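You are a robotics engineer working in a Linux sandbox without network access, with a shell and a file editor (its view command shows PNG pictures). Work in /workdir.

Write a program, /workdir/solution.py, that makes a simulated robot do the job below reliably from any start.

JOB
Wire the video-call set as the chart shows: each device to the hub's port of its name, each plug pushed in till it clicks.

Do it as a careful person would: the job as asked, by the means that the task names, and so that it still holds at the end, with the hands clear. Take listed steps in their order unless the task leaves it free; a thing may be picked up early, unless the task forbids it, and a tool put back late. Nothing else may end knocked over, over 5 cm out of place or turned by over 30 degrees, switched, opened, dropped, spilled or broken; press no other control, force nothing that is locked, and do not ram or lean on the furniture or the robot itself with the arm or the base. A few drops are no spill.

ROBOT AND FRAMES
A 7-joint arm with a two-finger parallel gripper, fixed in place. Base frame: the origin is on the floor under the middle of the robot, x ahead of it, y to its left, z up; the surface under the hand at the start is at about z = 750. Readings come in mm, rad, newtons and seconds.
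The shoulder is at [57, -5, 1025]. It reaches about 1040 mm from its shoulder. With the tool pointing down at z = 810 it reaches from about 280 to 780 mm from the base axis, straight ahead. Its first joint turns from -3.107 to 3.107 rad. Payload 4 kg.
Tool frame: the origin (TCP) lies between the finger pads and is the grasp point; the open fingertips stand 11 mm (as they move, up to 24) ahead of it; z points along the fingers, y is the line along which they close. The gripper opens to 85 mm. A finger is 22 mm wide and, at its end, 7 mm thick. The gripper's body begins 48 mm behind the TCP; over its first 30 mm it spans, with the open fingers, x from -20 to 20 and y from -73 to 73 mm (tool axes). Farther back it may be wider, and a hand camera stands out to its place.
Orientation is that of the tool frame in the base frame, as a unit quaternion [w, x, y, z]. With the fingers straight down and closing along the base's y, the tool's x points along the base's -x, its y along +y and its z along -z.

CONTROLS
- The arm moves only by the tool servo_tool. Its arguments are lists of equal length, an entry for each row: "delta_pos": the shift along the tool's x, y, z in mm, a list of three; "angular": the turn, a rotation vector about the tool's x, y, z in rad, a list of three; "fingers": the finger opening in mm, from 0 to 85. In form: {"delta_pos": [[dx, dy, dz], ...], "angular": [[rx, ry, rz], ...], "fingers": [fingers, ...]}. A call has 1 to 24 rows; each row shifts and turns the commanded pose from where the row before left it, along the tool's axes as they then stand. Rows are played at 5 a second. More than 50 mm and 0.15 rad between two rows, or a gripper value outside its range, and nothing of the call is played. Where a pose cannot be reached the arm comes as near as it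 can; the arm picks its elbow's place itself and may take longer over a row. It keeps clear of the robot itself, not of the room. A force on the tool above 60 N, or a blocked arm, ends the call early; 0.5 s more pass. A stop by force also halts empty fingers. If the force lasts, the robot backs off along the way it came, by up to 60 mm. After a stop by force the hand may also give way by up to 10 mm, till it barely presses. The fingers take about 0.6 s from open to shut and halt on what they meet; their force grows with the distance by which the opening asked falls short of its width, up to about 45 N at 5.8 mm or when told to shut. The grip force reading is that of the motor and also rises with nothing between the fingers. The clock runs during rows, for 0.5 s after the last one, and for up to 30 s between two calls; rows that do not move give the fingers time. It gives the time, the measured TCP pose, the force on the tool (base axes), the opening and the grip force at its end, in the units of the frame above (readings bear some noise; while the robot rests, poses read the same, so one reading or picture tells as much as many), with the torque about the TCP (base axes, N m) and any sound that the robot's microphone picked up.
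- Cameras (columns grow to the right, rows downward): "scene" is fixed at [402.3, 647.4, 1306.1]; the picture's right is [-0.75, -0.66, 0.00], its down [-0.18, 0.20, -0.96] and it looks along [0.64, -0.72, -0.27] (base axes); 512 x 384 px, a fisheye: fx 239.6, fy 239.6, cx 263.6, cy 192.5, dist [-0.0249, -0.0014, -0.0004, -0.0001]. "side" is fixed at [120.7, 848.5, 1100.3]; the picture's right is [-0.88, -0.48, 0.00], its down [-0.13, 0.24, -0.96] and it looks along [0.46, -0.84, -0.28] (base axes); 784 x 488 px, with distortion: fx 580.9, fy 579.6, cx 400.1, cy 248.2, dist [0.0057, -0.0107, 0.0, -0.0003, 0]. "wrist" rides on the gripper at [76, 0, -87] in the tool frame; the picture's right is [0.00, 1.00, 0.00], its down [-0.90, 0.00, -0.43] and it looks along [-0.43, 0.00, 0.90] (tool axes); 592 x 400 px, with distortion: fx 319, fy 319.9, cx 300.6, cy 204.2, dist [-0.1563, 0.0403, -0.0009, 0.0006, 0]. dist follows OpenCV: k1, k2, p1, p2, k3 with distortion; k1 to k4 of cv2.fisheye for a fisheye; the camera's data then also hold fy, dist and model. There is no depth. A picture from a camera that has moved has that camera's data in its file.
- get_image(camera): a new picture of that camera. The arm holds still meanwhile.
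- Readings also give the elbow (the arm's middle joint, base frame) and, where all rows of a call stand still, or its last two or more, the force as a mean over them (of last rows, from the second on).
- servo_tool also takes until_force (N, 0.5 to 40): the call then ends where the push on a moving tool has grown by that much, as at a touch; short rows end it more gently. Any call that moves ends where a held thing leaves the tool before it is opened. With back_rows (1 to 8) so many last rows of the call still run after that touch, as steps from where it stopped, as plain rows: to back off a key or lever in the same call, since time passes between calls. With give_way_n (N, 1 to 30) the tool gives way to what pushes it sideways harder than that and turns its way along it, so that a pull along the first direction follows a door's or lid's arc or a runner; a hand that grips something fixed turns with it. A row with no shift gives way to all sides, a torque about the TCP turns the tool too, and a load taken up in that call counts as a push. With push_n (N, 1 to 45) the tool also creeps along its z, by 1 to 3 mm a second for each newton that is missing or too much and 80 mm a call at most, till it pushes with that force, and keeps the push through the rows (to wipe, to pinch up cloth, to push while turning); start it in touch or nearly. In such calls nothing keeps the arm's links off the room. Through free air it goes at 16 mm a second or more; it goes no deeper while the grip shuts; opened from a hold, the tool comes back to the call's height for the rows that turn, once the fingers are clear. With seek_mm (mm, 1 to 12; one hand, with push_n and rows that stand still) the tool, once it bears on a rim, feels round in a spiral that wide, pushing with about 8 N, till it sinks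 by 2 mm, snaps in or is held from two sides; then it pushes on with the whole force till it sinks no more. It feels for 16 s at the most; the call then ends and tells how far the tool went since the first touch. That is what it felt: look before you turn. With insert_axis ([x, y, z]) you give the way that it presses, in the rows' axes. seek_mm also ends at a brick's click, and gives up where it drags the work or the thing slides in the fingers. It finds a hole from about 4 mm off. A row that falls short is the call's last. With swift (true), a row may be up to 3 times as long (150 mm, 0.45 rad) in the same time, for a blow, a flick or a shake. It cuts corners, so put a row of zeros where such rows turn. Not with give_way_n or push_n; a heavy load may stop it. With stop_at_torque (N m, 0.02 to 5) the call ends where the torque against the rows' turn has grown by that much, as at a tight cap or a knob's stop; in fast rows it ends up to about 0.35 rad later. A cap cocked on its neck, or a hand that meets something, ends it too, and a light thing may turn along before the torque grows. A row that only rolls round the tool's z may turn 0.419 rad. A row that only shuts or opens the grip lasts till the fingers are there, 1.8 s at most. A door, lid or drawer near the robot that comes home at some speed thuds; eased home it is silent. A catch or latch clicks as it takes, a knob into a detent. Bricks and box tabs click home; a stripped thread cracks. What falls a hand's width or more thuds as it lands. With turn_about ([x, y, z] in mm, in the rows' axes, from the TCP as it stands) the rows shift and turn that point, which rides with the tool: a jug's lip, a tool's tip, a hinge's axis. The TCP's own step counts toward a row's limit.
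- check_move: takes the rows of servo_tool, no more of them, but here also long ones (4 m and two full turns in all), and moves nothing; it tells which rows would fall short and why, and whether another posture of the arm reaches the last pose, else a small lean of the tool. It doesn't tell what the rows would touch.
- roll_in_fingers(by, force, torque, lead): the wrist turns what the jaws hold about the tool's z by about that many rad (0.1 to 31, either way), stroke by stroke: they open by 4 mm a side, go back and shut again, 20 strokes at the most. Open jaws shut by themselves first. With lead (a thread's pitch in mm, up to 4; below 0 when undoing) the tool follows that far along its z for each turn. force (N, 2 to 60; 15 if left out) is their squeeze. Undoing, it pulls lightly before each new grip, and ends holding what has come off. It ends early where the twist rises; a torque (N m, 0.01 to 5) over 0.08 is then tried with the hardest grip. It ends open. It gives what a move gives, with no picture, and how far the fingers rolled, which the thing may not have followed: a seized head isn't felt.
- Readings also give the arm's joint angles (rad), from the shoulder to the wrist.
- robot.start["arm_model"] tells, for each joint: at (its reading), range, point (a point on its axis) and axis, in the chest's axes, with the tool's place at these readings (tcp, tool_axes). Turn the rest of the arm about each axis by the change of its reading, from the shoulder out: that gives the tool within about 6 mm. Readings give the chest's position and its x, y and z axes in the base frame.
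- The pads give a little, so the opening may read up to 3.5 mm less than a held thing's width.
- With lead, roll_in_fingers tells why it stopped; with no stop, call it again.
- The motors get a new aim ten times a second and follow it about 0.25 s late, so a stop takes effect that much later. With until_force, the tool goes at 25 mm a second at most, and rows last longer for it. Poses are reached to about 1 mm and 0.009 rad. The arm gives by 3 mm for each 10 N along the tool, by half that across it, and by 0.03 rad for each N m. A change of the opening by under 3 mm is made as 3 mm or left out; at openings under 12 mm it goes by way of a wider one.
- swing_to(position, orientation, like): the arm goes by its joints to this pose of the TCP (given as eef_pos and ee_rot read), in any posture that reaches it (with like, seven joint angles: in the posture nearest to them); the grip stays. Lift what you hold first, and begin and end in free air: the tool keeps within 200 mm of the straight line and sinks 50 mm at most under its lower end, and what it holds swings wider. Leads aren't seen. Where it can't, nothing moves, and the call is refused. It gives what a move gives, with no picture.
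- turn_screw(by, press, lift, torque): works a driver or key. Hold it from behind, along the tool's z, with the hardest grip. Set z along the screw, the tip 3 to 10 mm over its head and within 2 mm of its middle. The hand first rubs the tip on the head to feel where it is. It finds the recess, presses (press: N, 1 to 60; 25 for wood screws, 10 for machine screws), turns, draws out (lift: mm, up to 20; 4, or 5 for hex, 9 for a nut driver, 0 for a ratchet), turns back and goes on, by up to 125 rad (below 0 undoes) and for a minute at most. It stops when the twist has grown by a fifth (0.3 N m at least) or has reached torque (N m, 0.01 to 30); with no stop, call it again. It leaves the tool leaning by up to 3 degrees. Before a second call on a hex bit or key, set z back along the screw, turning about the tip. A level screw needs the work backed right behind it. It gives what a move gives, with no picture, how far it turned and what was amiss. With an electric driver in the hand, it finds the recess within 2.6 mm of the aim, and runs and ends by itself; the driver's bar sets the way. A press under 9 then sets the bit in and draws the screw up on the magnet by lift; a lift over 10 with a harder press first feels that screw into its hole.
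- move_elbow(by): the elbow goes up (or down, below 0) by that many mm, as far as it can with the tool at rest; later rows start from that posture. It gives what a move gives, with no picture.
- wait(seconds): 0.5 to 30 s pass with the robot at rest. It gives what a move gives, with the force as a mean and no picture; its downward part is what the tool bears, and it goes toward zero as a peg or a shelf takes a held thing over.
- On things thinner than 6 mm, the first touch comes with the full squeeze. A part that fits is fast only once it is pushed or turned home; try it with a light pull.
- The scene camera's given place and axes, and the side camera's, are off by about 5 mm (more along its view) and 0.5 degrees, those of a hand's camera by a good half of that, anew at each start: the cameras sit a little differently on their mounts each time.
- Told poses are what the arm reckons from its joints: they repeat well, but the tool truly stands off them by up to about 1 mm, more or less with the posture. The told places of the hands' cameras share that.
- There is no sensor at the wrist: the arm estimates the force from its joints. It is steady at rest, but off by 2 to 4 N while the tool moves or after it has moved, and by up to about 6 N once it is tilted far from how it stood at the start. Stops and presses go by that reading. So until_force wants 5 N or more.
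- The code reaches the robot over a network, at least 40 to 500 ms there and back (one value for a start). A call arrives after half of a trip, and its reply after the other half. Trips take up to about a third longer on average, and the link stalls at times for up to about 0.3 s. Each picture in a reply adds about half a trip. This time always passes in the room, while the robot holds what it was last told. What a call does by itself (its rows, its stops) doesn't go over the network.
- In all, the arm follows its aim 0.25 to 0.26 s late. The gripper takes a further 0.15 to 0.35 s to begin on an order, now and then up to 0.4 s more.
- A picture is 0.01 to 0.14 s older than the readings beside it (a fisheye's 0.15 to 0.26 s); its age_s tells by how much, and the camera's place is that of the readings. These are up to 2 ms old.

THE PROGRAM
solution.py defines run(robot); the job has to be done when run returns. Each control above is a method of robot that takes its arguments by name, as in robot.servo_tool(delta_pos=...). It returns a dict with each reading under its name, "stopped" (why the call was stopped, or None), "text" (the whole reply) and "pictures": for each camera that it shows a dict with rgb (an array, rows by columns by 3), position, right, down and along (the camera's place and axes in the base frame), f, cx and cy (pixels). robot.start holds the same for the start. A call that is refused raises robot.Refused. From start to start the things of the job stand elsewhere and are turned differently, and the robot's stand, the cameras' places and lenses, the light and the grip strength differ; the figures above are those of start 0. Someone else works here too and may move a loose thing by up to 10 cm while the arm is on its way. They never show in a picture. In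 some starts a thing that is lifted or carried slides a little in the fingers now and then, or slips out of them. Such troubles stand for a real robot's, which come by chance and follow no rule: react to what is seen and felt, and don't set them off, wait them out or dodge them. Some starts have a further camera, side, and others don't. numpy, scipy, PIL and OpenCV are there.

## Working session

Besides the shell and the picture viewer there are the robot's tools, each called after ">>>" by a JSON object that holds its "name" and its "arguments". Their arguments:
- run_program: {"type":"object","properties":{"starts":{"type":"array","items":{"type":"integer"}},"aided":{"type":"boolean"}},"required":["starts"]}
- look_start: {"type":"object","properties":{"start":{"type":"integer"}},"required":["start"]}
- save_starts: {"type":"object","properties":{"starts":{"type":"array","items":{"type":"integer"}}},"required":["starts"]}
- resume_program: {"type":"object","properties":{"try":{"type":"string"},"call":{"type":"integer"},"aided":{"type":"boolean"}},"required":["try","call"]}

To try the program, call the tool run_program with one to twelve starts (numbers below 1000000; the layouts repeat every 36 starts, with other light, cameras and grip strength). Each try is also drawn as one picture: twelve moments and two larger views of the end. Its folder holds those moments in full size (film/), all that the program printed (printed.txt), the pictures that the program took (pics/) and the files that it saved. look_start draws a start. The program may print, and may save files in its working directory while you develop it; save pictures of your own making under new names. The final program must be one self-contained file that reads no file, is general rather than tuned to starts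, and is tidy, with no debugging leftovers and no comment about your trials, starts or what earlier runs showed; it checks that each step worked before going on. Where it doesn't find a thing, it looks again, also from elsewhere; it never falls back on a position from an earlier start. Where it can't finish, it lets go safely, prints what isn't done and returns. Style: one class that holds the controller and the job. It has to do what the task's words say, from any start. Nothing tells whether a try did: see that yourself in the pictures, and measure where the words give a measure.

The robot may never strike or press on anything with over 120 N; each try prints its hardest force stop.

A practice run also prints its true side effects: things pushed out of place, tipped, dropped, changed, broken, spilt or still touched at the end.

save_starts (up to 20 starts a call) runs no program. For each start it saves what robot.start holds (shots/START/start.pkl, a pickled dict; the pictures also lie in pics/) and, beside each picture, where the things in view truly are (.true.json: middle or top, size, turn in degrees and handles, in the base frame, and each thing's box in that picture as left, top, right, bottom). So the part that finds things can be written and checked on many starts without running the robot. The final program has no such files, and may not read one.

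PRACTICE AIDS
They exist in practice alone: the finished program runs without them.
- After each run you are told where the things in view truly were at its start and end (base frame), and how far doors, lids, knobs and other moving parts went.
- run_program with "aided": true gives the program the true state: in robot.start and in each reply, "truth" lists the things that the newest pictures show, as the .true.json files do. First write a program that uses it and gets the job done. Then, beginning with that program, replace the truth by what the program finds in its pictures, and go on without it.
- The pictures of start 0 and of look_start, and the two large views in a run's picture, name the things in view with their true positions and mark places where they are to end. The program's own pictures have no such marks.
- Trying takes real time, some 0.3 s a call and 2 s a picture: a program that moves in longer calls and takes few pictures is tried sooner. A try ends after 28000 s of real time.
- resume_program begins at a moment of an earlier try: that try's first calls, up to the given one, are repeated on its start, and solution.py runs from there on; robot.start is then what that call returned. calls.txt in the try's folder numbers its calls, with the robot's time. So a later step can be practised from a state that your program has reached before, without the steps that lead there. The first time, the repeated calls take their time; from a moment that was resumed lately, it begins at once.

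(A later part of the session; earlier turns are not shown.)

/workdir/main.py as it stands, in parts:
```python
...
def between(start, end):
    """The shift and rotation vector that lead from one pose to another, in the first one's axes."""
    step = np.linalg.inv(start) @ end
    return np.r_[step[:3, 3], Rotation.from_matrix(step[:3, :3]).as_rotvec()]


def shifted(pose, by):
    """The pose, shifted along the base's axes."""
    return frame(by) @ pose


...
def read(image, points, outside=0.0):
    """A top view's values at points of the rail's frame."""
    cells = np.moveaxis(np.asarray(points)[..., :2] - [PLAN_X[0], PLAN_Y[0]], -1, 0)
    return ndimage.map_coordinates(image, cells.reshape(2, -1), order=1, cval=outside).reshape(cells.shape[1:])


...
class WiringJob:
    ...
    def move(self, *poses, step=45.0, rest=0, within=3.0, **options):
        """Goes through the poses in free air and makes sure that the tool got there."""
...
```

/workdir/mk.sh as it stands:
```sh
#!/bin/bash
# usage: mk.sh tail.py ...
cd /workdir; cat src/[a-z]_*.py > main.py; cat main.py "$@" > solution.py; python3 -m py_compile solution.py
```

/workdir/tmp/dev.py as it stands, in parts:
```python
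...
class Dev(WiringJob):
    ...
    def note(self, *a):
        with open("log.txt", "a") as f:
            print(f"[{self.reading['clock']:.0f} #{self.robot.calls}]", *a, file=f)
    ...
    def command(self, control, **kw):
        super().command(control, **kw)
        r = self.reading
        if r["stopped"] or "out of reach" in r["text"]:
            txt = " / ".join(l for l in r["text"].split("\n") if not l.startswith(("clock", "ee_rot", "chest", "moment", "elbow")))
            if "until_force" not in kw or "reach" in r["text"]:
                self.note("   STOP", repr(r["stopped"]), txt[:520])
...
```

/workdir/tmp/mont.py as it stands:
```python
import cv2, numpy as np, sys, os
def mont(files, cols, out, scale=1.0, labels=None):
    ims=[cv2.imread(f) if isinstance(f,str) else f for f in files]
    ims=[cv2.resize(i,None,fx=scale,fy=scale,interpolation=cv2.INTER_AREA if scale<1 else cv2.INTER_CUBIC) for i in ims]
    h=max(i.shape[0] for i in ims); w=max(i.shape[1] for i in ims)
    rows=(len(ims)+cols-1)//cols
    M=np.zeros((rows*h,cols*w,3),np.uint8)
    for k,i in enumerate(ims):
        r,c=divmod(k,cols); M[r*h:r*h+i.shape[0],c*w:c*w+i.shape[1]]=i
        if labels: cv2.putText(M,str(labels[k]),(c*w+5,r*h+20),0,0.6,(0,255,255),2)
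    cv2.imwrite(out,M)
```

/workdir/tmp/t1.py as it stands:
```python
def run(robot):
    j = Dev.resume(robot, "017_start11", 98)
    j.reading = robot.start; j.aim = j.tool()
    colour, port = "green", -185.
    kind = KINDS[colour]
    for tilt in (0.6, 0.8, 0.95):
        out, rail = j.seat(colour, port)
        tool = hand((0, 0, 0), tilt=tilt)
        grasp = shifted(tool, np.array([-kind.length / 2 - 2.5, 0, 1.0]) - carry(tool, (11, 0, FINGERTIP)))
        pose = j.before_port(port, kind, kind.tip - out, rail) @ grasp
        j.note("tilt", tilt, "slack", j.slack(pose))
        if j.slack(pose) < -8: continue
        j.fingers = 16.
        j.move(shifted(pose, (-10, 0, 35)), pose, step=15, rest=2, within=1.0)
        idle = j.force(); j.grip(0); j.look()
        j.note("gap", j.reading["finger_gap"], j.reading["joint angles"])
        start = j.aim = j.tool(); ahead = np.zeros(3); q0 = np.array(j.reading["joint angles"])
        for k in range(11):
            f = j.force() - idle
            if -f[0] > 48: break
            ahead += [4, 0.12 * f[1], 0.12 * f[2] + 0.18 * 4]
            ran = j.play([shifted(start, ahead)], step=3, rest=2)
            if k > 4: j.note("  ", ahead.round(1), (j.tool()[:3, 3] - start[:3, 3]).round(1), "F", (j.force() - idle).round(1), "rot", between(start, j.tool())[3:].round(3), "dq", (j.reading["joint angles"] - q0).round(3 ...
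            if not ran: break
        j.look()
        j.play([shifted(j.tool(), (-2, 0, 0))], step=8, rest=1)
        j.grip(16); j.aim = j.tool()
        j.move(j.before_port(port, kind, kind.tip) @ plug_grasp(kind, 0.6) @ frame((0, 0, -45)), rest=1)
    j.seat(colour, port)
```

>>> {"name": "resume_program", "arguments": {"try": "017_start11", "call": 98}}

```text
start 11: the program ran to its end; ended at 207 s after 38 calls; force stops 0; side effects: none; picture: runs/022_start11/film.png
truly, at the start (base frame, mm): red lead middle [420.0, 146.0, 754.0]; red plug middle [513.0, 174.0, 756.0], turned -91.0 degrees; red plug middle [528.0, 108.0, 756.0], turned -98.0 degrees; blue lead middle [454.0, 257.0, 753.0]; blue plug middle [559.0, 274.0, 756.0], turned -93.0 degrees; blue plug middle [545.0, 221.0, 756.0], turned -95.0 degrees; yellow lead middle [459.0, 518.0, 752.0]; yellow plug middle [534.0, 586.0, 755.0], turned -64.0 degrees; yellow plug middle [559.0, 535.0, 755.0], turned -64.0 degrees; green lead middle [371.0, -113.0, 752.0]; green plug middle [472.0, -107.0, 755.0], turned -103.0 degrees; green plug middle [460.0, -162.0, 755.0], turned -103.0 degrees; blue lead middle [384.0, 49.0, 752.0]; blue plug middle [488.0, 51.0, 756.0], turned -105.0 degrees; blue plug middle [473.0, -3.0, 756.0], turned -105.0 degrees; white lead middle [427.0, 382.0, 753.0]
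truly, at the end (base frame, mm): red lead middle [421.0, 145.0, 753.0]; red plug middle [513.0, 174.0, 756.0], turned -91.0 degrees; red plug middle [528.0, 108.0, 756.0], turned -98.0 degrees; blue lead middle [454.0, 257.0, 753.0]; blue plug middle [559.0, 274.0, 756.0], turned -93.0 degrees; blue plug middle [545.0, 221.0, 756.0], turned -95.0 degrees; yellow lead middle [459.0, 518.0, 752.0]; yellow plug middle [534.0, 586.0, 755.0], turned -64.0 degrees; yellow plug middle [559.0, 535.0, 755.0], turned -64.0 degrees; green lead middle [476.0, 32.0, 761.0]; green plug middle [545.0, 82.0, 756.0], turned -85.0 degrees; green plug middle [596.0, 15.0, 785.0], turned -90.0 degrees; blue lead middle [509.0, 34.0, 766.0]; blue plug middle [598.0, 134.0, 786.0], turned -90.0 degrees; blue plug middle [598.0, -65.0, 786.0], turned -91.0 degrees; white lead middle [427.0, 382.0, 753.0]
```

```bash
cd /workdir; cat runs/$(ls -t runs | head -1)/log.txt | cut -d' ' -f3- | sed -E 's/ +/ /g' | cut -c1-200
```

```text
seat green -185.0 0.3 0.92
tilt 0.6 slack 64.0157871835633
gap 6.3 [0.265, 0.656, 0.302, 2.283, 0.353, -0.401, -0.447]
 [24. 0.1 5.8] [ 1. 0.1 -0.3] F [-33.6 1.6 6. ] rot [-0.004 -0.046 -0.006] dq [-0.033 -0.015 -0.047 -0.049 0.033 0.106 -0.017] 6.3 ['snap']
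 [28. 0.3 7.2] [ 1.4 0.2 -0.4] F [-35.2 3.7 6.7] rot [-0.006 -0.061 -0.008] dq [-0.04 -0.019 -0.059 -0.061 0.04 0.137 -0.021] 6.3 ['snap']
 [32. 0.7 8.7] [ 1.6 0.3 -1.2] F [-35.3 4.8 5.8] rot [-0.01 -0.073 -0.009] dq [-0.05 -0.021 -0.073 -0.075 0.048 0.164 -0.026] 6.9 ['snap']
 [36. 1.3 10.1] [ 1.8 0.3 -1.6] F [-36.6 6.7 5.4] rot [-0.011 -0.084 -0.012] dq [-0.054 -0.022 -0.082 -0.086 0.05 0.19 -0.028] 6.9 ['snap']
 STOP 'stopped in row 4: the arm was blocked; the commanded pose is now the measured one' eef_pos: [558.7, 15.0, 798.0] / contact_force: [-2.8, -0.5, 4.5] / mean force: [-40.57, 8.5, 7.03] / finger_ga
 [40. 2.1 11.5] [ 2.1 0.5 -1.2] F [-38.8 8.5 5.9] rot [-0.012 -0.098 -0.014] dq [-0.061 -0.028 -0.096 -0.098 0.052 0.223 -0.028] 6.9 ['snap']
seat green -185.0 0.7 0.92
tilt 0.8 slack 13.473772874400026
gap 5.7 [0.272, 0.794, 0.302, 2.445, 0.136, -0.883, -0.274]
 [24. 0.7 6. ] [0.7 0.6 0.8] F [-35.9 1.9 6.7] rot [-0.004 -0.043 -0.002] dq [-0.001 -0.038 -0.007 -0.035 0.018 0.115 -0.005] 5.7 ['snap']
 [28. 1. 7.5] [0.9 0.6 0.7] F [-39.4 3. 10.5] rot [-0.003 -0.054 -0.002] dq [-0.001 -0.045 -0.009 -0.043 0.019 0.143 -0.005] 5.7 ['snap']
 [32. 1.3 9.5] [1.3 0.7 0.8] F [-41.7 3.3 12.7] rot [-0.005 -0.067 -0.002] dq [-0.001 -0.056 -0.011 -0.054 0.021 0.178 -0.007] 5.7 ['snap']
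 [36. 1.7 11.7] [1.6 0.7 0.9] F [-42.8 4.9 15. ] rot [-0.007 -0.078 -0.003] dq [-0.003 -0.063 -0.012 -0.064 0.028 0.206 -0.009] 5.7 ['snap']
 STOP 'stopped in row 4: the arm was blocked; the commanded pose is now the measured one' eef_pos: [555.5, 15.0, 796.2] / contact_force: [-3.9, -0.1, 5.4] / mean force: [-42.18, 4.96, 14.77] / finger_
 [40. 2.3 14.3] [2. 0.8 1.7] F [-43. 5.9 14.4] rot [-0.009 -0.091 -0.004] dq [-0.003 -0.077 -0.016 -0.071 0.028 0.235 -0.007] 5.7 ['snap']
seat green -185.0 0.8 0.92
tilt 0.95 slack -11.541885729282512
seat green -185.0 0.8 0.92
```

```bash
cd /workdir && grep -A12 -E "seat white -345.0 4.2" runs/017_start5/log.txt | cut -c1-150; grep -B12 -E "seat white -345.0 4.3" runs/017_start5/log.txt | cut -c1-190 | head -9; grep -B13 -E "seat blue 265.0 7.3" runs/017_start11/log.txt | cut -c1-190 | head -5; grep -B16 -A1 "push \[3[48]" runs/016_start25/log.txt | grep -E "take|push|seat" | cut -c1-150 | tail -16
```

```text
[465 #274] seat white -345.0 4.2 0.89
[471 #277]   push [6.  0.  1.1] tip [ 4.4  0.3 -0. ] F [-11.7   2.3   3. ] rot [ 0.001 -0.01  -0.002] 13.2 []
[472 #278]   push [10.   0.3  2.2] tip [ 4.4  0.3 -0.4] F [-17.8   2.8   4.1] rot [ 0.001 -0.018 -0.002] 13.2 []
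[474 #279]   push [14.   0.6  3.4] tip [ 4.7  0.  -1.2] F [-24.7   3.    5.3] rot [-0.    -0.027 -0.   ] 13.2 []
[476 #280]   push [18.   1.   4.7] tip [ 6.8  0.2 -1.6] F [-27.3   3.8   2.7] rot [ 0.    -0.033 -0.002] 13.2 []
[477 #281]   push [22.   1.4  5.8] tip [ 9.4  0.4 -2. ] F [-28.    3.1   1.8] rot [-0.001 -0.035 -0.003] 13.2 []
[478 #282]   push [26.   1.8  6.7] tip [10.8  0.5 -2.4] F [-32.2   4.    1.2] rot [-0.    -0.041 -0.   ] 13.2 []
[480 #283]   push [30.   2.3  7.6] tip [18.2  1.  -1.7] F [-25.6   2.8  -0.8] rot [-0.    -0.035 -0.   ] 12.8 ['snap']
[485 #287] seat white -345.0 0.9 0.78
[485 #287] checkpoint [-345.0, -265.0, -185.0, -66.0, -22.0, 22.0, 66.0, 185.0, 265.0]
[488 #289] joints [0.731, 0.18, 0.97, 1.827, -0.241, 0.977, 0.319]
[488 #289] scene [('red', [([-86.0, -47.0], -0.4, 1.1), ([-64.0, 6.0], -0.3, 0.8)], 66, ['SPEAKER'], None), ('white', [([-87.0, -273.0], 0.4, 1.1)], 6
[488 #289] steps [(1.5, 'tug', 'white', 'POWER')] (3, array([-180., -260.]), 0.5)
[416 #241] take white [ -94. -355.] -0.09 tilt 0.6 moved [-1.  2.] 1.23 share 0.88
[420 #243] gap 12.8 39.3 [-0.42 -0.62  0.41] [-0.204  0.613 -0.147  0.    -0.001 -0.   ]
[423 #246] in hand [ 0.179  0.966 -0.    -0.    -0.    -0.083] 0.41 free [ 0.826  0.199 -0.502  0.    -0.143 -0.024] 0.43 rail [ 0.077 -0.16   0.091 -0.    -0.     0.   ] 60
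[427 #248] probe 0.3 1 tip [2.  0.4 0.9] F [-0.6 -1.4 -1.2]
[428 #249]   push [ 6.  -0.2  0.9] tip [2.3 0.2 0.7] F [-10.5  -0.8   1. ] rot [ 0.002 -0.011  0.001] 12.8 []
[430 #250]   push [10.  -0.3  1.8] tip [3.5 0.4 0.5] F [-15.   -0.1   0.8] rot [ 0.003 -0.019  0.001] 12.8 []
[431 #251]   push [14.  -0.3  2.6] tip [ 3.9  0.  -0.4] F [-19.5   0.6   1. ] rot [ 0.002 -0.025  0.003] 12.8 []
[433 #252]   push [18.  -0.2  3.4] tip [ 4.5 -0.1 -1.1] F [-23.5   1.8   2. ] rot [ 0.005 -0.033  0.002] 13.2 []
[434 #253]   push [22.   0.   4.4] tip [ 6.4 -0.  -2.1] F [-28.1   2.2   1.7] rot [ 0.005 -0.04   0.002] 13.2 []
[430 #263] gap 14.7 38.5 [0.6  0.36 0.23] [-0.318  0.238  0.223 -0.003  0.002  0.   ]
[434 #266] in hand [ 1.12  -0.045  0.     0.     0.     0.005] 0.79 free [-0.116  0.01   1.181  0.     0.004 -0.   ] 0.79 rail [-0.115 -0.084  0.18  -0.001  0.     0.   ] 96
[438 #268] probe 0.3 1 tip [5.  0.7 1.2] F [-0.6 -1.3  0.8]
[439 #269]   push [ 6.  -0.2  1.2] tip [6.3 0.8 2.2] F [-9.1 -3.3  3.5] rot [-0.001 -0.004 -0.003] 14.7 []
[440 #270]   push [10.  -0.6  2.3] tip [6.8 0.9 2. ] F [-13.9  -4.    3.6] rot [-0.006 -0.011 -0.002] 14.7 []
```

```bash
cd /workdir && python3 - <<'EOF'
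s=open('tmp/t1.py').read()
s=s.replace("(0.6, 0.8, 0.95)","(0.6, 0.8)").replace("range(11)","range(10)")
s=s.replace('''        j.move(shifted(pose, (-10, 0, 35)), pose, step=15, rest=2, within=1.0)
''','''        j.move(shifted(pose, (-10, 0, 35)), step=15, rest=1)
        for _ in range(5):
            tool = j.tool(); fore = tool[:3, 3] - j.hand_length * tool[:3, 2] - j.reading["elbow"]
            hinge = np.cross(fore, tool[:3, 2]); share = abs(hinge @ tool[:3, 1]) / np.linalg.norm(hinge)
            j.note("elbow", j.reading["elbow"], round(share, 2), round(abs(fore @ tool[:3, 1]) / np.linalg.norm(fore), 2), between(j.aim, tool).round(3))
            if share < 0.75: break
            j.command("move_elbow", by=-30)
        j.move(pose, step=15, rest=2, within=1.0)
        j.note("elbow", j.reading["elbow"])
''')
open('tmp/t1.py','w').write(s)
EOF
./mk.sh tmp/dev.py tmp/t1.py
```

```text
(no output)
```

>>> {"name": "resume_program", "arguments": {"try": "017_start11", "call": 98}}

```text
start 11: the program ran to its end; ended at 208 s after 38 calls; force stops 0; side effects: none; picture: runs/023_start11/film.png
truly, at the start (base frame, mm): red lead middle [420.0, 146.0, 754.0]; red plug middle [513.0, 174.0, 756.0], turned -91.0 degrees; red plug middle [528.0, 108.0, 756.0], turned -98.0 degrees; blue lead middle [454.0, 257.0, 753.0]; blue plug middle [559.0, 274.0, 756.0], turned -93.0 degrees; blue plug middle [545.0, 221.0, 756.0], turned -95.0 degrees; yellow lead middle [459.0, 518.0, 752.0]; yellow plug middle [534.0, 586.0, 755.0], turned -64.0 degrees; yellow plug middle [559.0, 535.0, 755.0], turned -64.0 degrees; green lead middle [371.0, -113.0, 752.0]; green plug middle [472.0, -107.0, 755.0], turned -103.0 degrees; green plug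 middle [460.0, -162.0, 755.0], turned -103.0 degrees; blue lead middle [384.0, 49.0, 752.0]; blue plug middle [488.0, 51.0, 756.0], turned -105.0 degrees; blue plug middle [473.0, -3.0, 756.0], turned -105.0 degrees; white lead middle [427.0, 382.0, 753.0]
truly, at the end (base frame, mm): red lead middle [421.0, 145.0, 753.0]; red plug middle [513.0, 174.0, 756.0], turned -91.0 degrees; red plug middle [528.0, 108.0, 756.0], turned -98.0 degrees; blue lead middle [454.0, 257.0, 753.0]; blue plug middle [559.0, 274.0, 756.0], turned -93.0 degrees; blue plug middle [545.0, 221.0, 756.0], turned -95.0 degrees; yellow lead middle [459.0, 518.0, 752.0]; yellow plug middle [534.0, 586.0, 755.0], turned -64.0 degrees; yellow plug middle [559.0, 535.0, 755.0], turned -64.0 degrees; green lead middle [476.0, 31.0, 763.0]; green plug middle [545.0, 82.0, 756.0], turned -85.0 degrees; green plug middle [596.0, 15.0, 786.0], turned -90.0 degrees; blue lead middle [509.0, 34.0, 766.0]; blue plug middle [598.0, 134.0, 787.0], turned -90.0 degrees; blue plug middle [598.0, -65.0, 786.0], turned -91.0 degrees; white lead middle [427.0, 382.0, 753.0]
```

```bash
cd /workdir; cat runs/$(ls -t runs | head -1)/log.txt | cut -d' ' -f3- | sed -E 's/ +/ /g' | cut -c1-200
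```

```text
seat green -185.0 0.3 0.92
tilt 0.6 slack 64.03938623722689
elbow [271.0, 48.8, 1385.0] 0.93 0.11 [ 0.398 -0.011 0.753 -0.001 -0.004 -0.002]
elbow [271.9, 140.0, 1360.0] 0.48 0.4 [ 0.65 -0.111 0.562 0. -0.004 -0.002]
elbow [309.0, 163.2, 1321.8]
gap 6.3 [0.606, 0.777, 0.799, 2.293, 0.855, -0.602, -1.051]
 [24. 0.7 5.4] [ 1.1 0.8 -0.4] F [-38.6 2.8 4. ] rot [-0.003 -0.044 -0.003] dq [-0.037 -0.035 -0.062 -0.045 0.091 0.098 -0.068] 6.3 ['snap']
 [28. 1. 6.6] [4.1 0.6 0.5] F [-42.9 3.9 4.7] rot [-0.003 -0.048 -0.003] dq [-0.047 -0.042 -0.076 -0.057 0.11 0.117 -0.085] 6.9 ['snap']
 [32. 1.5 7.8] [4.5 0.7 0.8] F [-47.6 3.6 4.6] rot [-0.007 -0.054 -0.004] dq [-0.054 -0.049 -0.09 -0.066 0.129 0.138 -0.101] 6.9 ['snap']
 [36. 1.9 9.1] [4.6 0.8 1.1] F [-54.4 3.2 5.3] rot [-0.007 -0.06 -0.004] dq [-0.053 -0.051 -0.089 -0.075 0.161 0.148 -0.134] 6.9 ['snap']
seat green -185.0 0.1 0.92
tilt 0.8 slack 14.017769193655568
elbow [308.9, 186.1, 1307.8] 0.71 0.55 [ 0.004 0.178 0.313 0.004 -0.005 0.002]
elbow [344.0, 200.0, 1263.0]
gap 6.3 [0.635, 0.956, 0.833, 2.456, 0.466, -1.014, -0.794]
 [24. 0.7 5.4] [0.5 0.4 0.9] F [-38.6 2. 2.6] rot [-0.004 -0.039 -0.002] dq [ 0.007 -0.038 0.007 -0.032 0.061 0.094 -0.035] 6.3 ['snap']
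 [28. 1. 6.5] [3.3 0.4 1.6] F [-41.2 2. 5.2] rot [-0.006 -0.041 -0. ] dq [ 0.007 -0.043 0.003 -0.042 0.065 0.11 -0.039] 6.9 ['snap']
 [32. 1.2 7.8] [3.6 0.5 1.8] F [-47.1 2.2 5.4] rot [-0.005 -0.048 -0.002] dq [ 0.006 -0.052 0.001 -0.049 0.075 0.129 -0.044] 6.9 ['snap']
 [36. 1.5 9.2] [3.8 0.5 2. ] F [-53.8 2.2 6.2] rot [-0.008 -0.056 -0.001] dq [ 0.006 -0.061 -0.002 -0.056 0.084 0.15 -0.049] 6.9 ['snap']
seat green -185.0 0.3 0.89
```

```bash
cd /workdir/tmp && grep " steps " ../runs/017_start8/log.txt | grep -E "^\S+ \S+ steps \[\([0-9.]+, '\w+', 'red" | sed -E "s/array//; s/, \([0-9.]+, '.*\] \(/ .. (/" | cut -c1-120; python3 -c "
from off import *
fs=[]
for r,k in (('017_start8','red'),('017_start5','white'),('017_start6','white')):
    L=[l for l in open(f'../runs/{r}/log.txt') if ' steps ' in l]
    cs=[int(re.search(r'#(\d+)',l).group(1)) for l in L if re.search(r'steps \[\([\d.]+, .(plug|tug)., .'+k,l)]
    for c in cs:
        im=cv2.imread(f'../runs/{r}/plan_{c:04d}.png'); fs.append(im[:300,50:500] if k=='red' else im[:300,480:930])
mont(fs,4,'a.png',1.0,list(range(len(fs))))"
```

```text
[350 #172] steps [(4.9, 'carry', 'red', 'SPEAKER') .. (-0.0, ([-107.5,  315. ]), 0.0, False)
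[385 #184] steps [(3.4, 'plug', 'red', 'SPEAKER'), (5.4, 'plug', 'red', 'SPEAKER'), (6.6, 'carry', 'red', 'SPEAKER')] No
[417 #203] steps [(1.6, 'tug', 'red', 'SPEAKER')] (3, ([-160.,  270.]), -0.5)
[438 #214] steps [(3.0, 'tug', 'red', 'SPEAKER')] (3, ([-170.,  280.]), -0.5)
[460 #225] steps [(4.5, 'tug', 'red', 'SPEAKER')] (4, ([-180.,  280.]), -0.5)
[482 #236] steps [(5.8, 'tug', 'red', 'SPEAKER')] (7, ([-170.,  260.]), -0.5)
[504 #247] steps [(7.7, 'tug', 'red', 'SPEAKER')] (3, ([-160.,  290.]), -0.5)
[526 #258] steps [(0.0, 'plug', 'red', 'SPEAKER'), (9.1, 'tug', 'red', 'SPEAKER')] None
```

View /workdir/tmp/a.png

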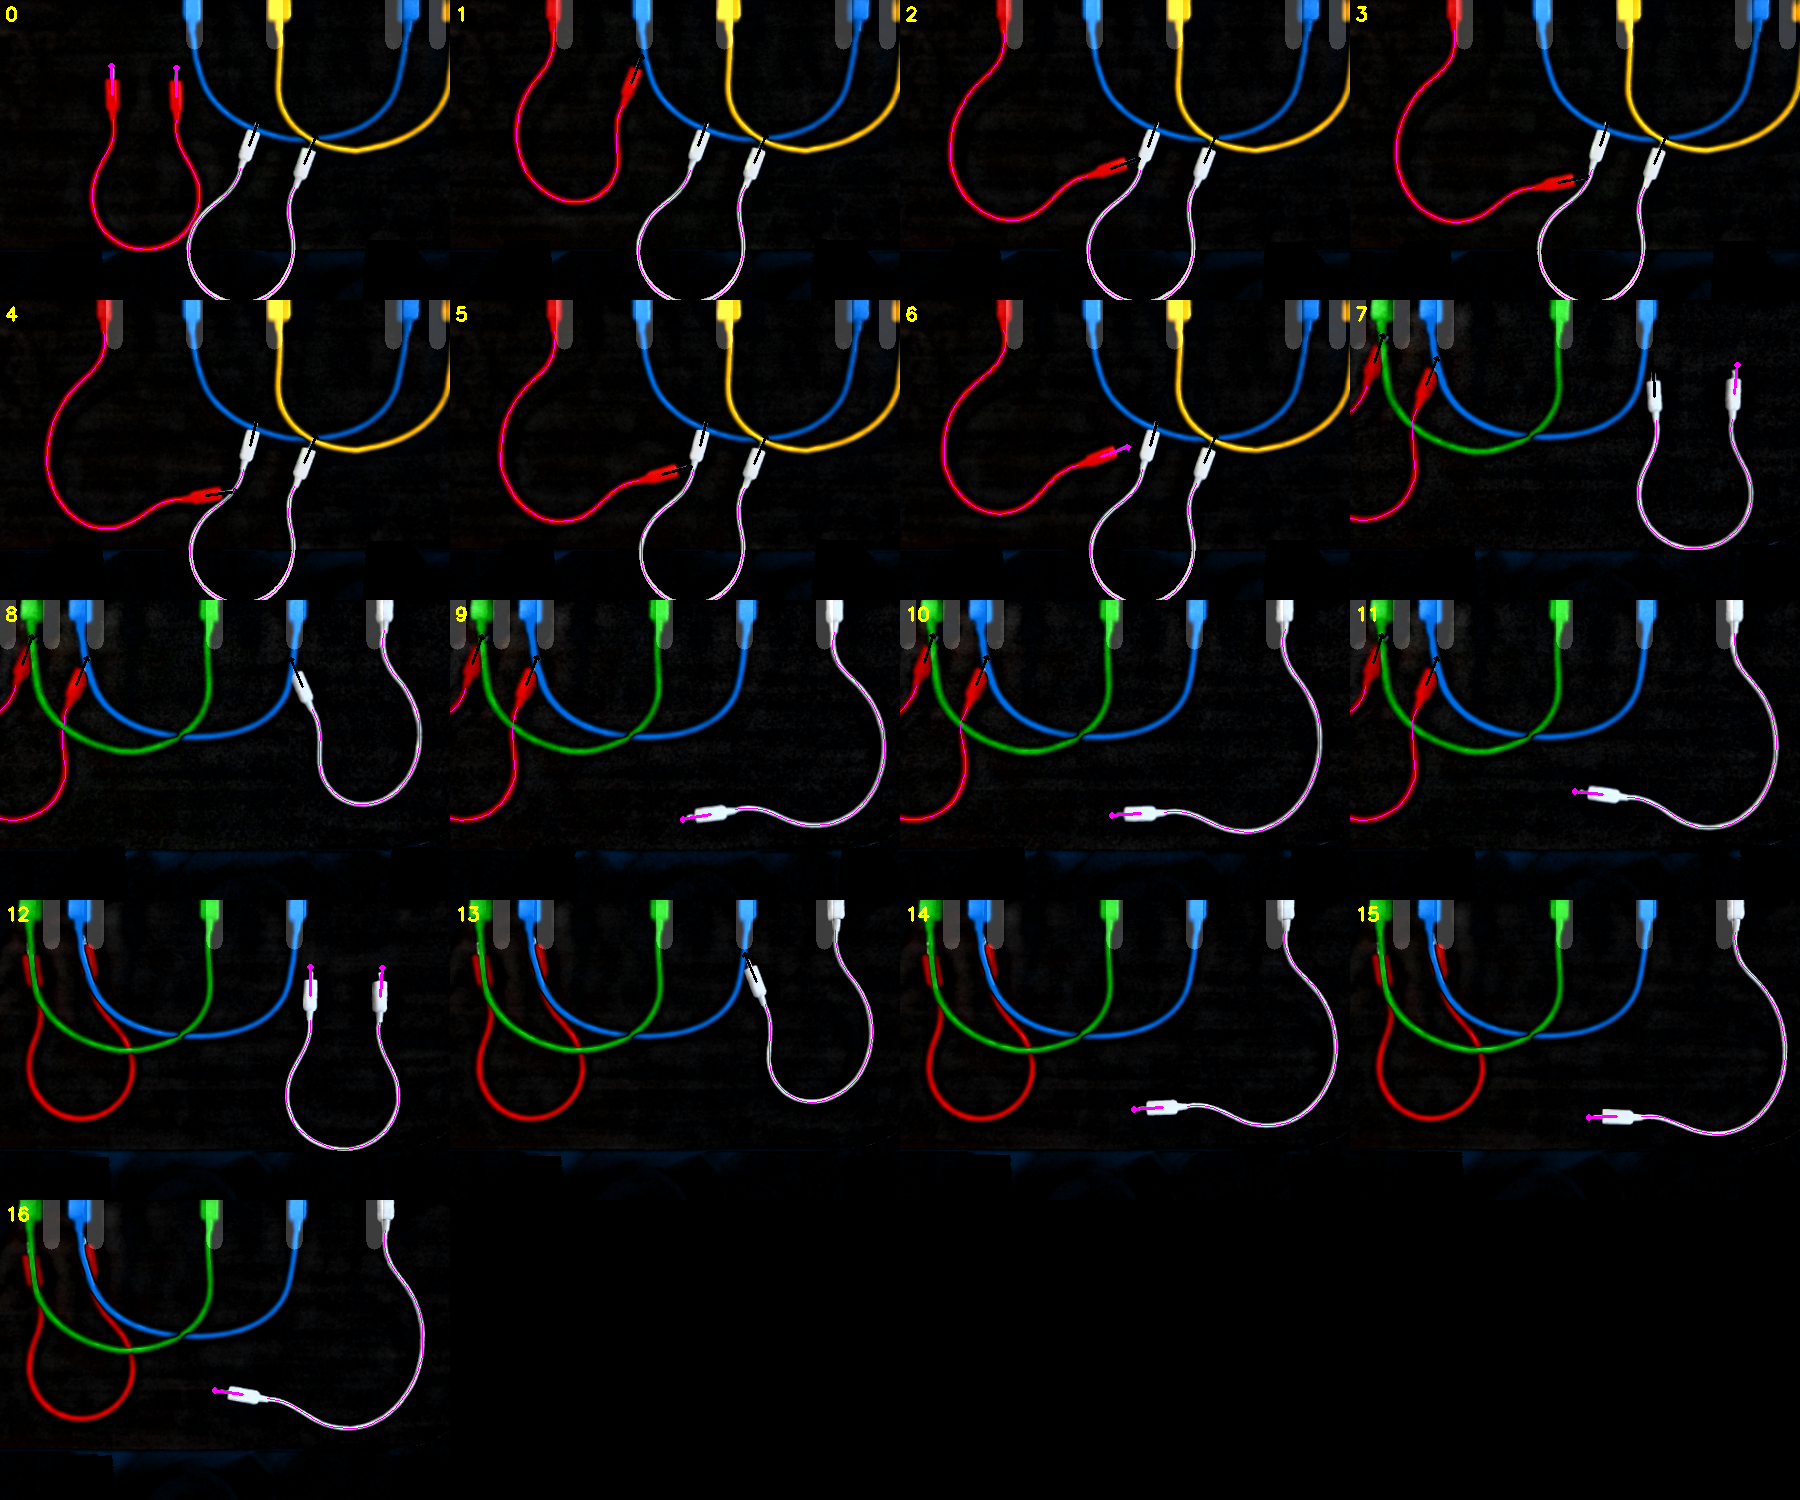

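```bash
cd /workdir && wc -l src/*.py && cat src/a_head.py src/b_geom.py
```

```text
   93 src/a_head.py
  112 src/b_geom.py
   58 src/c_rail.py
  268 src/d_leads.py
   50 src/e_plug.py
  233 src/f_arm.py
  184 src/g_plugging.py
   68 src/h_cable.py
  231 src/i_plan.py
 1297 total
"""Wires the video-call set: six leads, each from a device to the hub's port of the same name.

Lengths are in mm, angles in rad, forces in N. Poses are 4 x 4 matrices in the robot's base frame.
The rail's frame lies in the middle of the hub's face, at the height of the ports, with x into the
ports and y to the left. A plug's frame lies in the middle of its body, with x towards its tip.
"""
from collections import Counter, namedtuple
from types import SimpleNamespace as Record

import cv2
import numpy as np
from scipy import ndimage
from scipy.spatial.transform import Rotation

# The wiring chart: name, colour of the lead, and the y of the device's and the hub's port.
CHART = (
    ("SPEAKER", "red", 345.0, 110.0),
    ("MIC 1", "blue", 265.0, 66.0),
    ("CAMERA", "yellow", 185.0, 22.0),
    ("PANEL", "green", -185.0, -22.0),
    ("MIC 2", "blue", -265.0, -66.0),
    ("POWER", "white", -345.0, -110.0),
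)
PORTS = np.array(sorted(y for row in CHART for y in row[2:]))
PLATE = (15.1, 10.1)  # half width and half height of the light plate round a port
PORT_HEIGHT = 35.5  # above the table
TABLE = 750.0
EDGE, END, ROUNDING = -253.0, -470.0, 110.0  # the table's front x, right y and corner radius

# The plugs: the body's length, width, height and corner radius, the tip's length, and how strongly
# the colour stands out from the table's.
KINDS = {
    "red": Record(length=30.0, width=12.0, height=12.0, corner=4.0, tip=14.0, vivid=1.1),
    "blue": Record(length=30.0, width=15.0, height=13.0, corner=2.2, tip=13.0, vivid=1.1),
    "yellow": Record(length=30.0, width=20.0, height=11.0, corner=2.2, tip=9.0, vivid=1.3),
    "green": Record(length=30.0, width=16.0, height=10.0, corner=2.2, tip=9.0, vivid=0.57),
    "white": Record(length=30.0, width=13.0, height=13.0, corner=4.0, tip=9.0, vivid=1.55),
}
RELIEF = 10.0  # length of the sleeve between a plug's body and its cable
CABLE = 335.0
HANG = 192.0  # from the middle of a hanging lead down to its tips

# The top view of the table (rail frame), at a millimetre a cell.
PLAN_X, PLAN_Y = np.arange(-420.0, 0.0), np.arange(-560.0, 640.0)
PLAN = np.stack(np.meshgrid(PLAN_X, PLAN_Y, indexing="ij"), -1)

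OPEN = 85.0
FINGERTIP = 24.0  # ahead of the TCP, with the fingers nearly shut

# How far a fit may shift and turn a pose from where it is expected.
LOOSE_RAIL = np.array([5, 5, 3, 0.005, 0.005, 0.02])
NEAR_RAIL = np.array([1.0, 1.5, 0.6, 0.002, 0.001, 0.003])
LYING = np.array([4, 4, 0.01, 1e-3, 1e-3, 0.15])
IN_HAND = np.array([4, 0.7, 0.01, 1e-3, 1e-3, 0.03])
SEATED = np.array([4, 0.5, 0.01, 1e-3, 1e-3, 0.02])

# Where the tip feels for a port, to the side of and above its place as seen.
PROBES = ((0.3, 1), (0.3, 3), (0.3, -1), (1.5, 1), (-1, 1), (0.3, 5), (0.3, -3))


def finger_blocks(gap):
    """The corners of blocks (tool frame) that enclose the fingers at this opening."""
    tip = FINGERTIP - 13 * (gap / OPEN) ** 2.5
    inner, blocks = gap / 2, []
    for side in (-1, 1):
        for depth, ys, zs in ((11, (inner, inner + 8), (tip - 38, tip)),
                              (14, (inner + 2, inner + 18), (tip - 60, tip - 26)),
                              (20, (inner + 6, max(inner + 32, 62)), (-75, tip - 42))):
            blocks.append(np.array([(x, side * y, z) for x in (-depth, depth) for y in ys for z in zs]))
    return blocks



def hand_points(gap):
    """Points (tool frame) all over the fingers, the gripper's body and the camera."""
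    bounds = [(block.min(0), block.max(0)) for block in finger_blocks(gap)]
    bounds += [((-45, -45, -200), (45, 45, -80)), ((50, -25, -120), (100, 25, -80))]
    return np.concatenate([np.stack(np.meshgrid(*np.linspace(low, high, 4).T), -1).reshape(-1, 3)
                           for low, high in bounds])


def plug_grasp(kind, tilt):
    """The tool's pose in a lying plug's frame: the fingers' lowest corner is just off the table."""
    tool = hand((0, 0, 0), tilt=tilt)
    corner = (5 - kind.length / 2, 0, 1.2 - kind.height / 2)
    return shifted(tool, corner - carry(tool, (-11, 0, FINGERTIP)))


def cable_grasp(yaw, tilt):
    """The tool's pose that pinches a cable which runs through the origin, on the table."""
    tool = hand((0, 0, 0), yaw, tilt)
    x, y, _ = carry(tool, (-8 * np.sign(tilt), 0, FINGERTIP))
    return shifted(tool, (-x, -y, FINGERTIP * np.cos(tilt) + 11 * abs(np.sin(tilt))))

# ------------------------------------------------------------------------------------ geometry
def frame(at=(0, 0, 0), yaw=0.0, pitch=0.0, roll=0.0):
    """A pose from its place and angles; a positive pitch lowers its x axis."""
    pose = np.eye(4)
    pose[:3, :3] = Rotation.from_euler("ZYX", [yaw, pitch, roll]).as_matrix()
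    pose[:3, 3] = at
    return pose


def nudge(step):
    """A pose from a shift and a rotation vector."""
    pose = np.eye(4)
    pose[:3, :3] = Rotation.from_rotvec(step[3:6]).as_matrix()
    pose[:3, 3] = step[:3]
    return pose


def between(start, end):
    """The shift and rotation vector that lead from one pose to another, in the first one's axes."""
    step = np.linalg.inv(start) @ end
    return np.r_[step[:3, 3], Rotation.from_matrix(step[:3, :3]).as_rotvec()]


def shifted(pose, by):
    """The pose, shifted along the base's axes."""
    return frame(by) @ pose


def carry(pose, points):
    """Points of the pose's frame in the frame that the pose is given in."""
    return np.asarray(points, float) @ pose[:3, :3].T + pose[:3, 3]


def route(start, poses, step):
    """Poses along straight lines through the given ones, at most a step apart."""
    path = []
    for pose in poses:
        move = between(start, pose)
        count = int(max(1, np.ceil(np.linalg.norm(move[:3]) / step),
                        np.ceil(np.linalg.norm(move[3:]) / min(0.14, step / 120))))
        path += [start @ nudge(move * (k + 1) / count) for k in range(count)]
        start = pose
    return path


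def heading(pose):
    return np.arctan2(pose[1, 0], pose[0, 0])


def wrapped(angle):
    return (angle + np.pi) % (2 * np.pi) - np.pi


def hand(at, yaw=0.0, tilt=0.0, roll=0.0):
    """A tool pose with the camera ahead and the fingers tilted forward from straight down."""
    return frame(at, yaw, 0.0, roll) @ frame(pitch=-tilt, roll=np.pi)


def camera_pose(picture):
    pose = np.eye(4)
    axes = np.array([picture["right"], picture["down"], picture["along"]]).T
    pose[:3, :3] = Rotation.from_matrix(axes).as_matrix()
    pose[:3, 3] = picture["position"]
    return pose


def project(view, points, pose=None):
    """Pixels of points in a view; what lies far outside the lens's field stays outside."""
    local = carry(np.linalg.inv(view.pose if pose is None else pose), points)
    flat = local[..., :2] / np.maximum(local[..., 2:], 1.0)
    x, y = np.moveaxis(np.clip(flat, -2.0, 2.0), -1, 0)
    k1, k2, p1, p2, k3 = view.dist
    r2 = x * x + y * y
    gain = 1 + r2 * (k1 + r2 * (k2 + r2 * k3))
    bent = np.stack([x * gain + 2 * p1 * x * y + p2 * (r2 + 2 * x * x),
                     y * gain + p1 * (r2 + 2 * y * y) + 2 * p2 * x * y], -1)
    return bent * view.focal + view.centre


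def sample(image, pixels, outside=np.nan):
    """A one-channel image's values at the pixels."""
    return ndimage.map_coordinates(image, [pixels[..., 1], pixels[..., 0]], order=1, cval=outside)


def find_edges(image, pixels, outward, reach):
    """Where the image falls off most steeply along each outward direction, and by how much."""
    steps = np.arange(-reach - 1.0, reach + 1.01, 0.25)
    profile = sample(image, pixels[:, None] + outward[:, None] * steps[:, None])
    slope = -ndimage.gaussian_filter1d(profile, 2.0, axis=1, order=1, mode="nearest") * 4
    slope = np.nan_to_num(slope, nan=-1.0)
    best = 4 + np.argmax((slope * (1 - 0.3 * (steps / reach) ** 2))[:, 4:-4], axis=1)
    rows = np.arange(len(pixels))
    before, peak, after = (slope[rows, best + k] for k in (-2, 0, 2))
    bend = before - 2 * peak + after
    fine = np.clip(0.5 * (before - after) / np.minimum(bend, -1e-9), -1, 1)
    good = (bend < 0) & (np.minimum(before, after) > 0)
    return steps[best] + 0.5 * fine, np.where(good, peak, 0.0)


def solve(misfit, start, spread, scale):
    """Robust least squares, with a prior of the given spread round zero."""
    guess = np.array(start, float)
    for _ in range(3):
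        error = misfit(guess)
        slopes = np.stack([(misfit(guess + 1e-3 * step) - error) / 1e-3
                           for step in np.diag(spread)], 1)
        weight = 1 / (1 + (error / scale) ** 2) / scale ** 2
        normal = slopes.T @ (weight[:, None] * slopes) + np.eye(len(guess))
        guess -= spread * np.linalg.solve(normal, slopes.T @ (weight * error) + guess / spread)
    return guess
```

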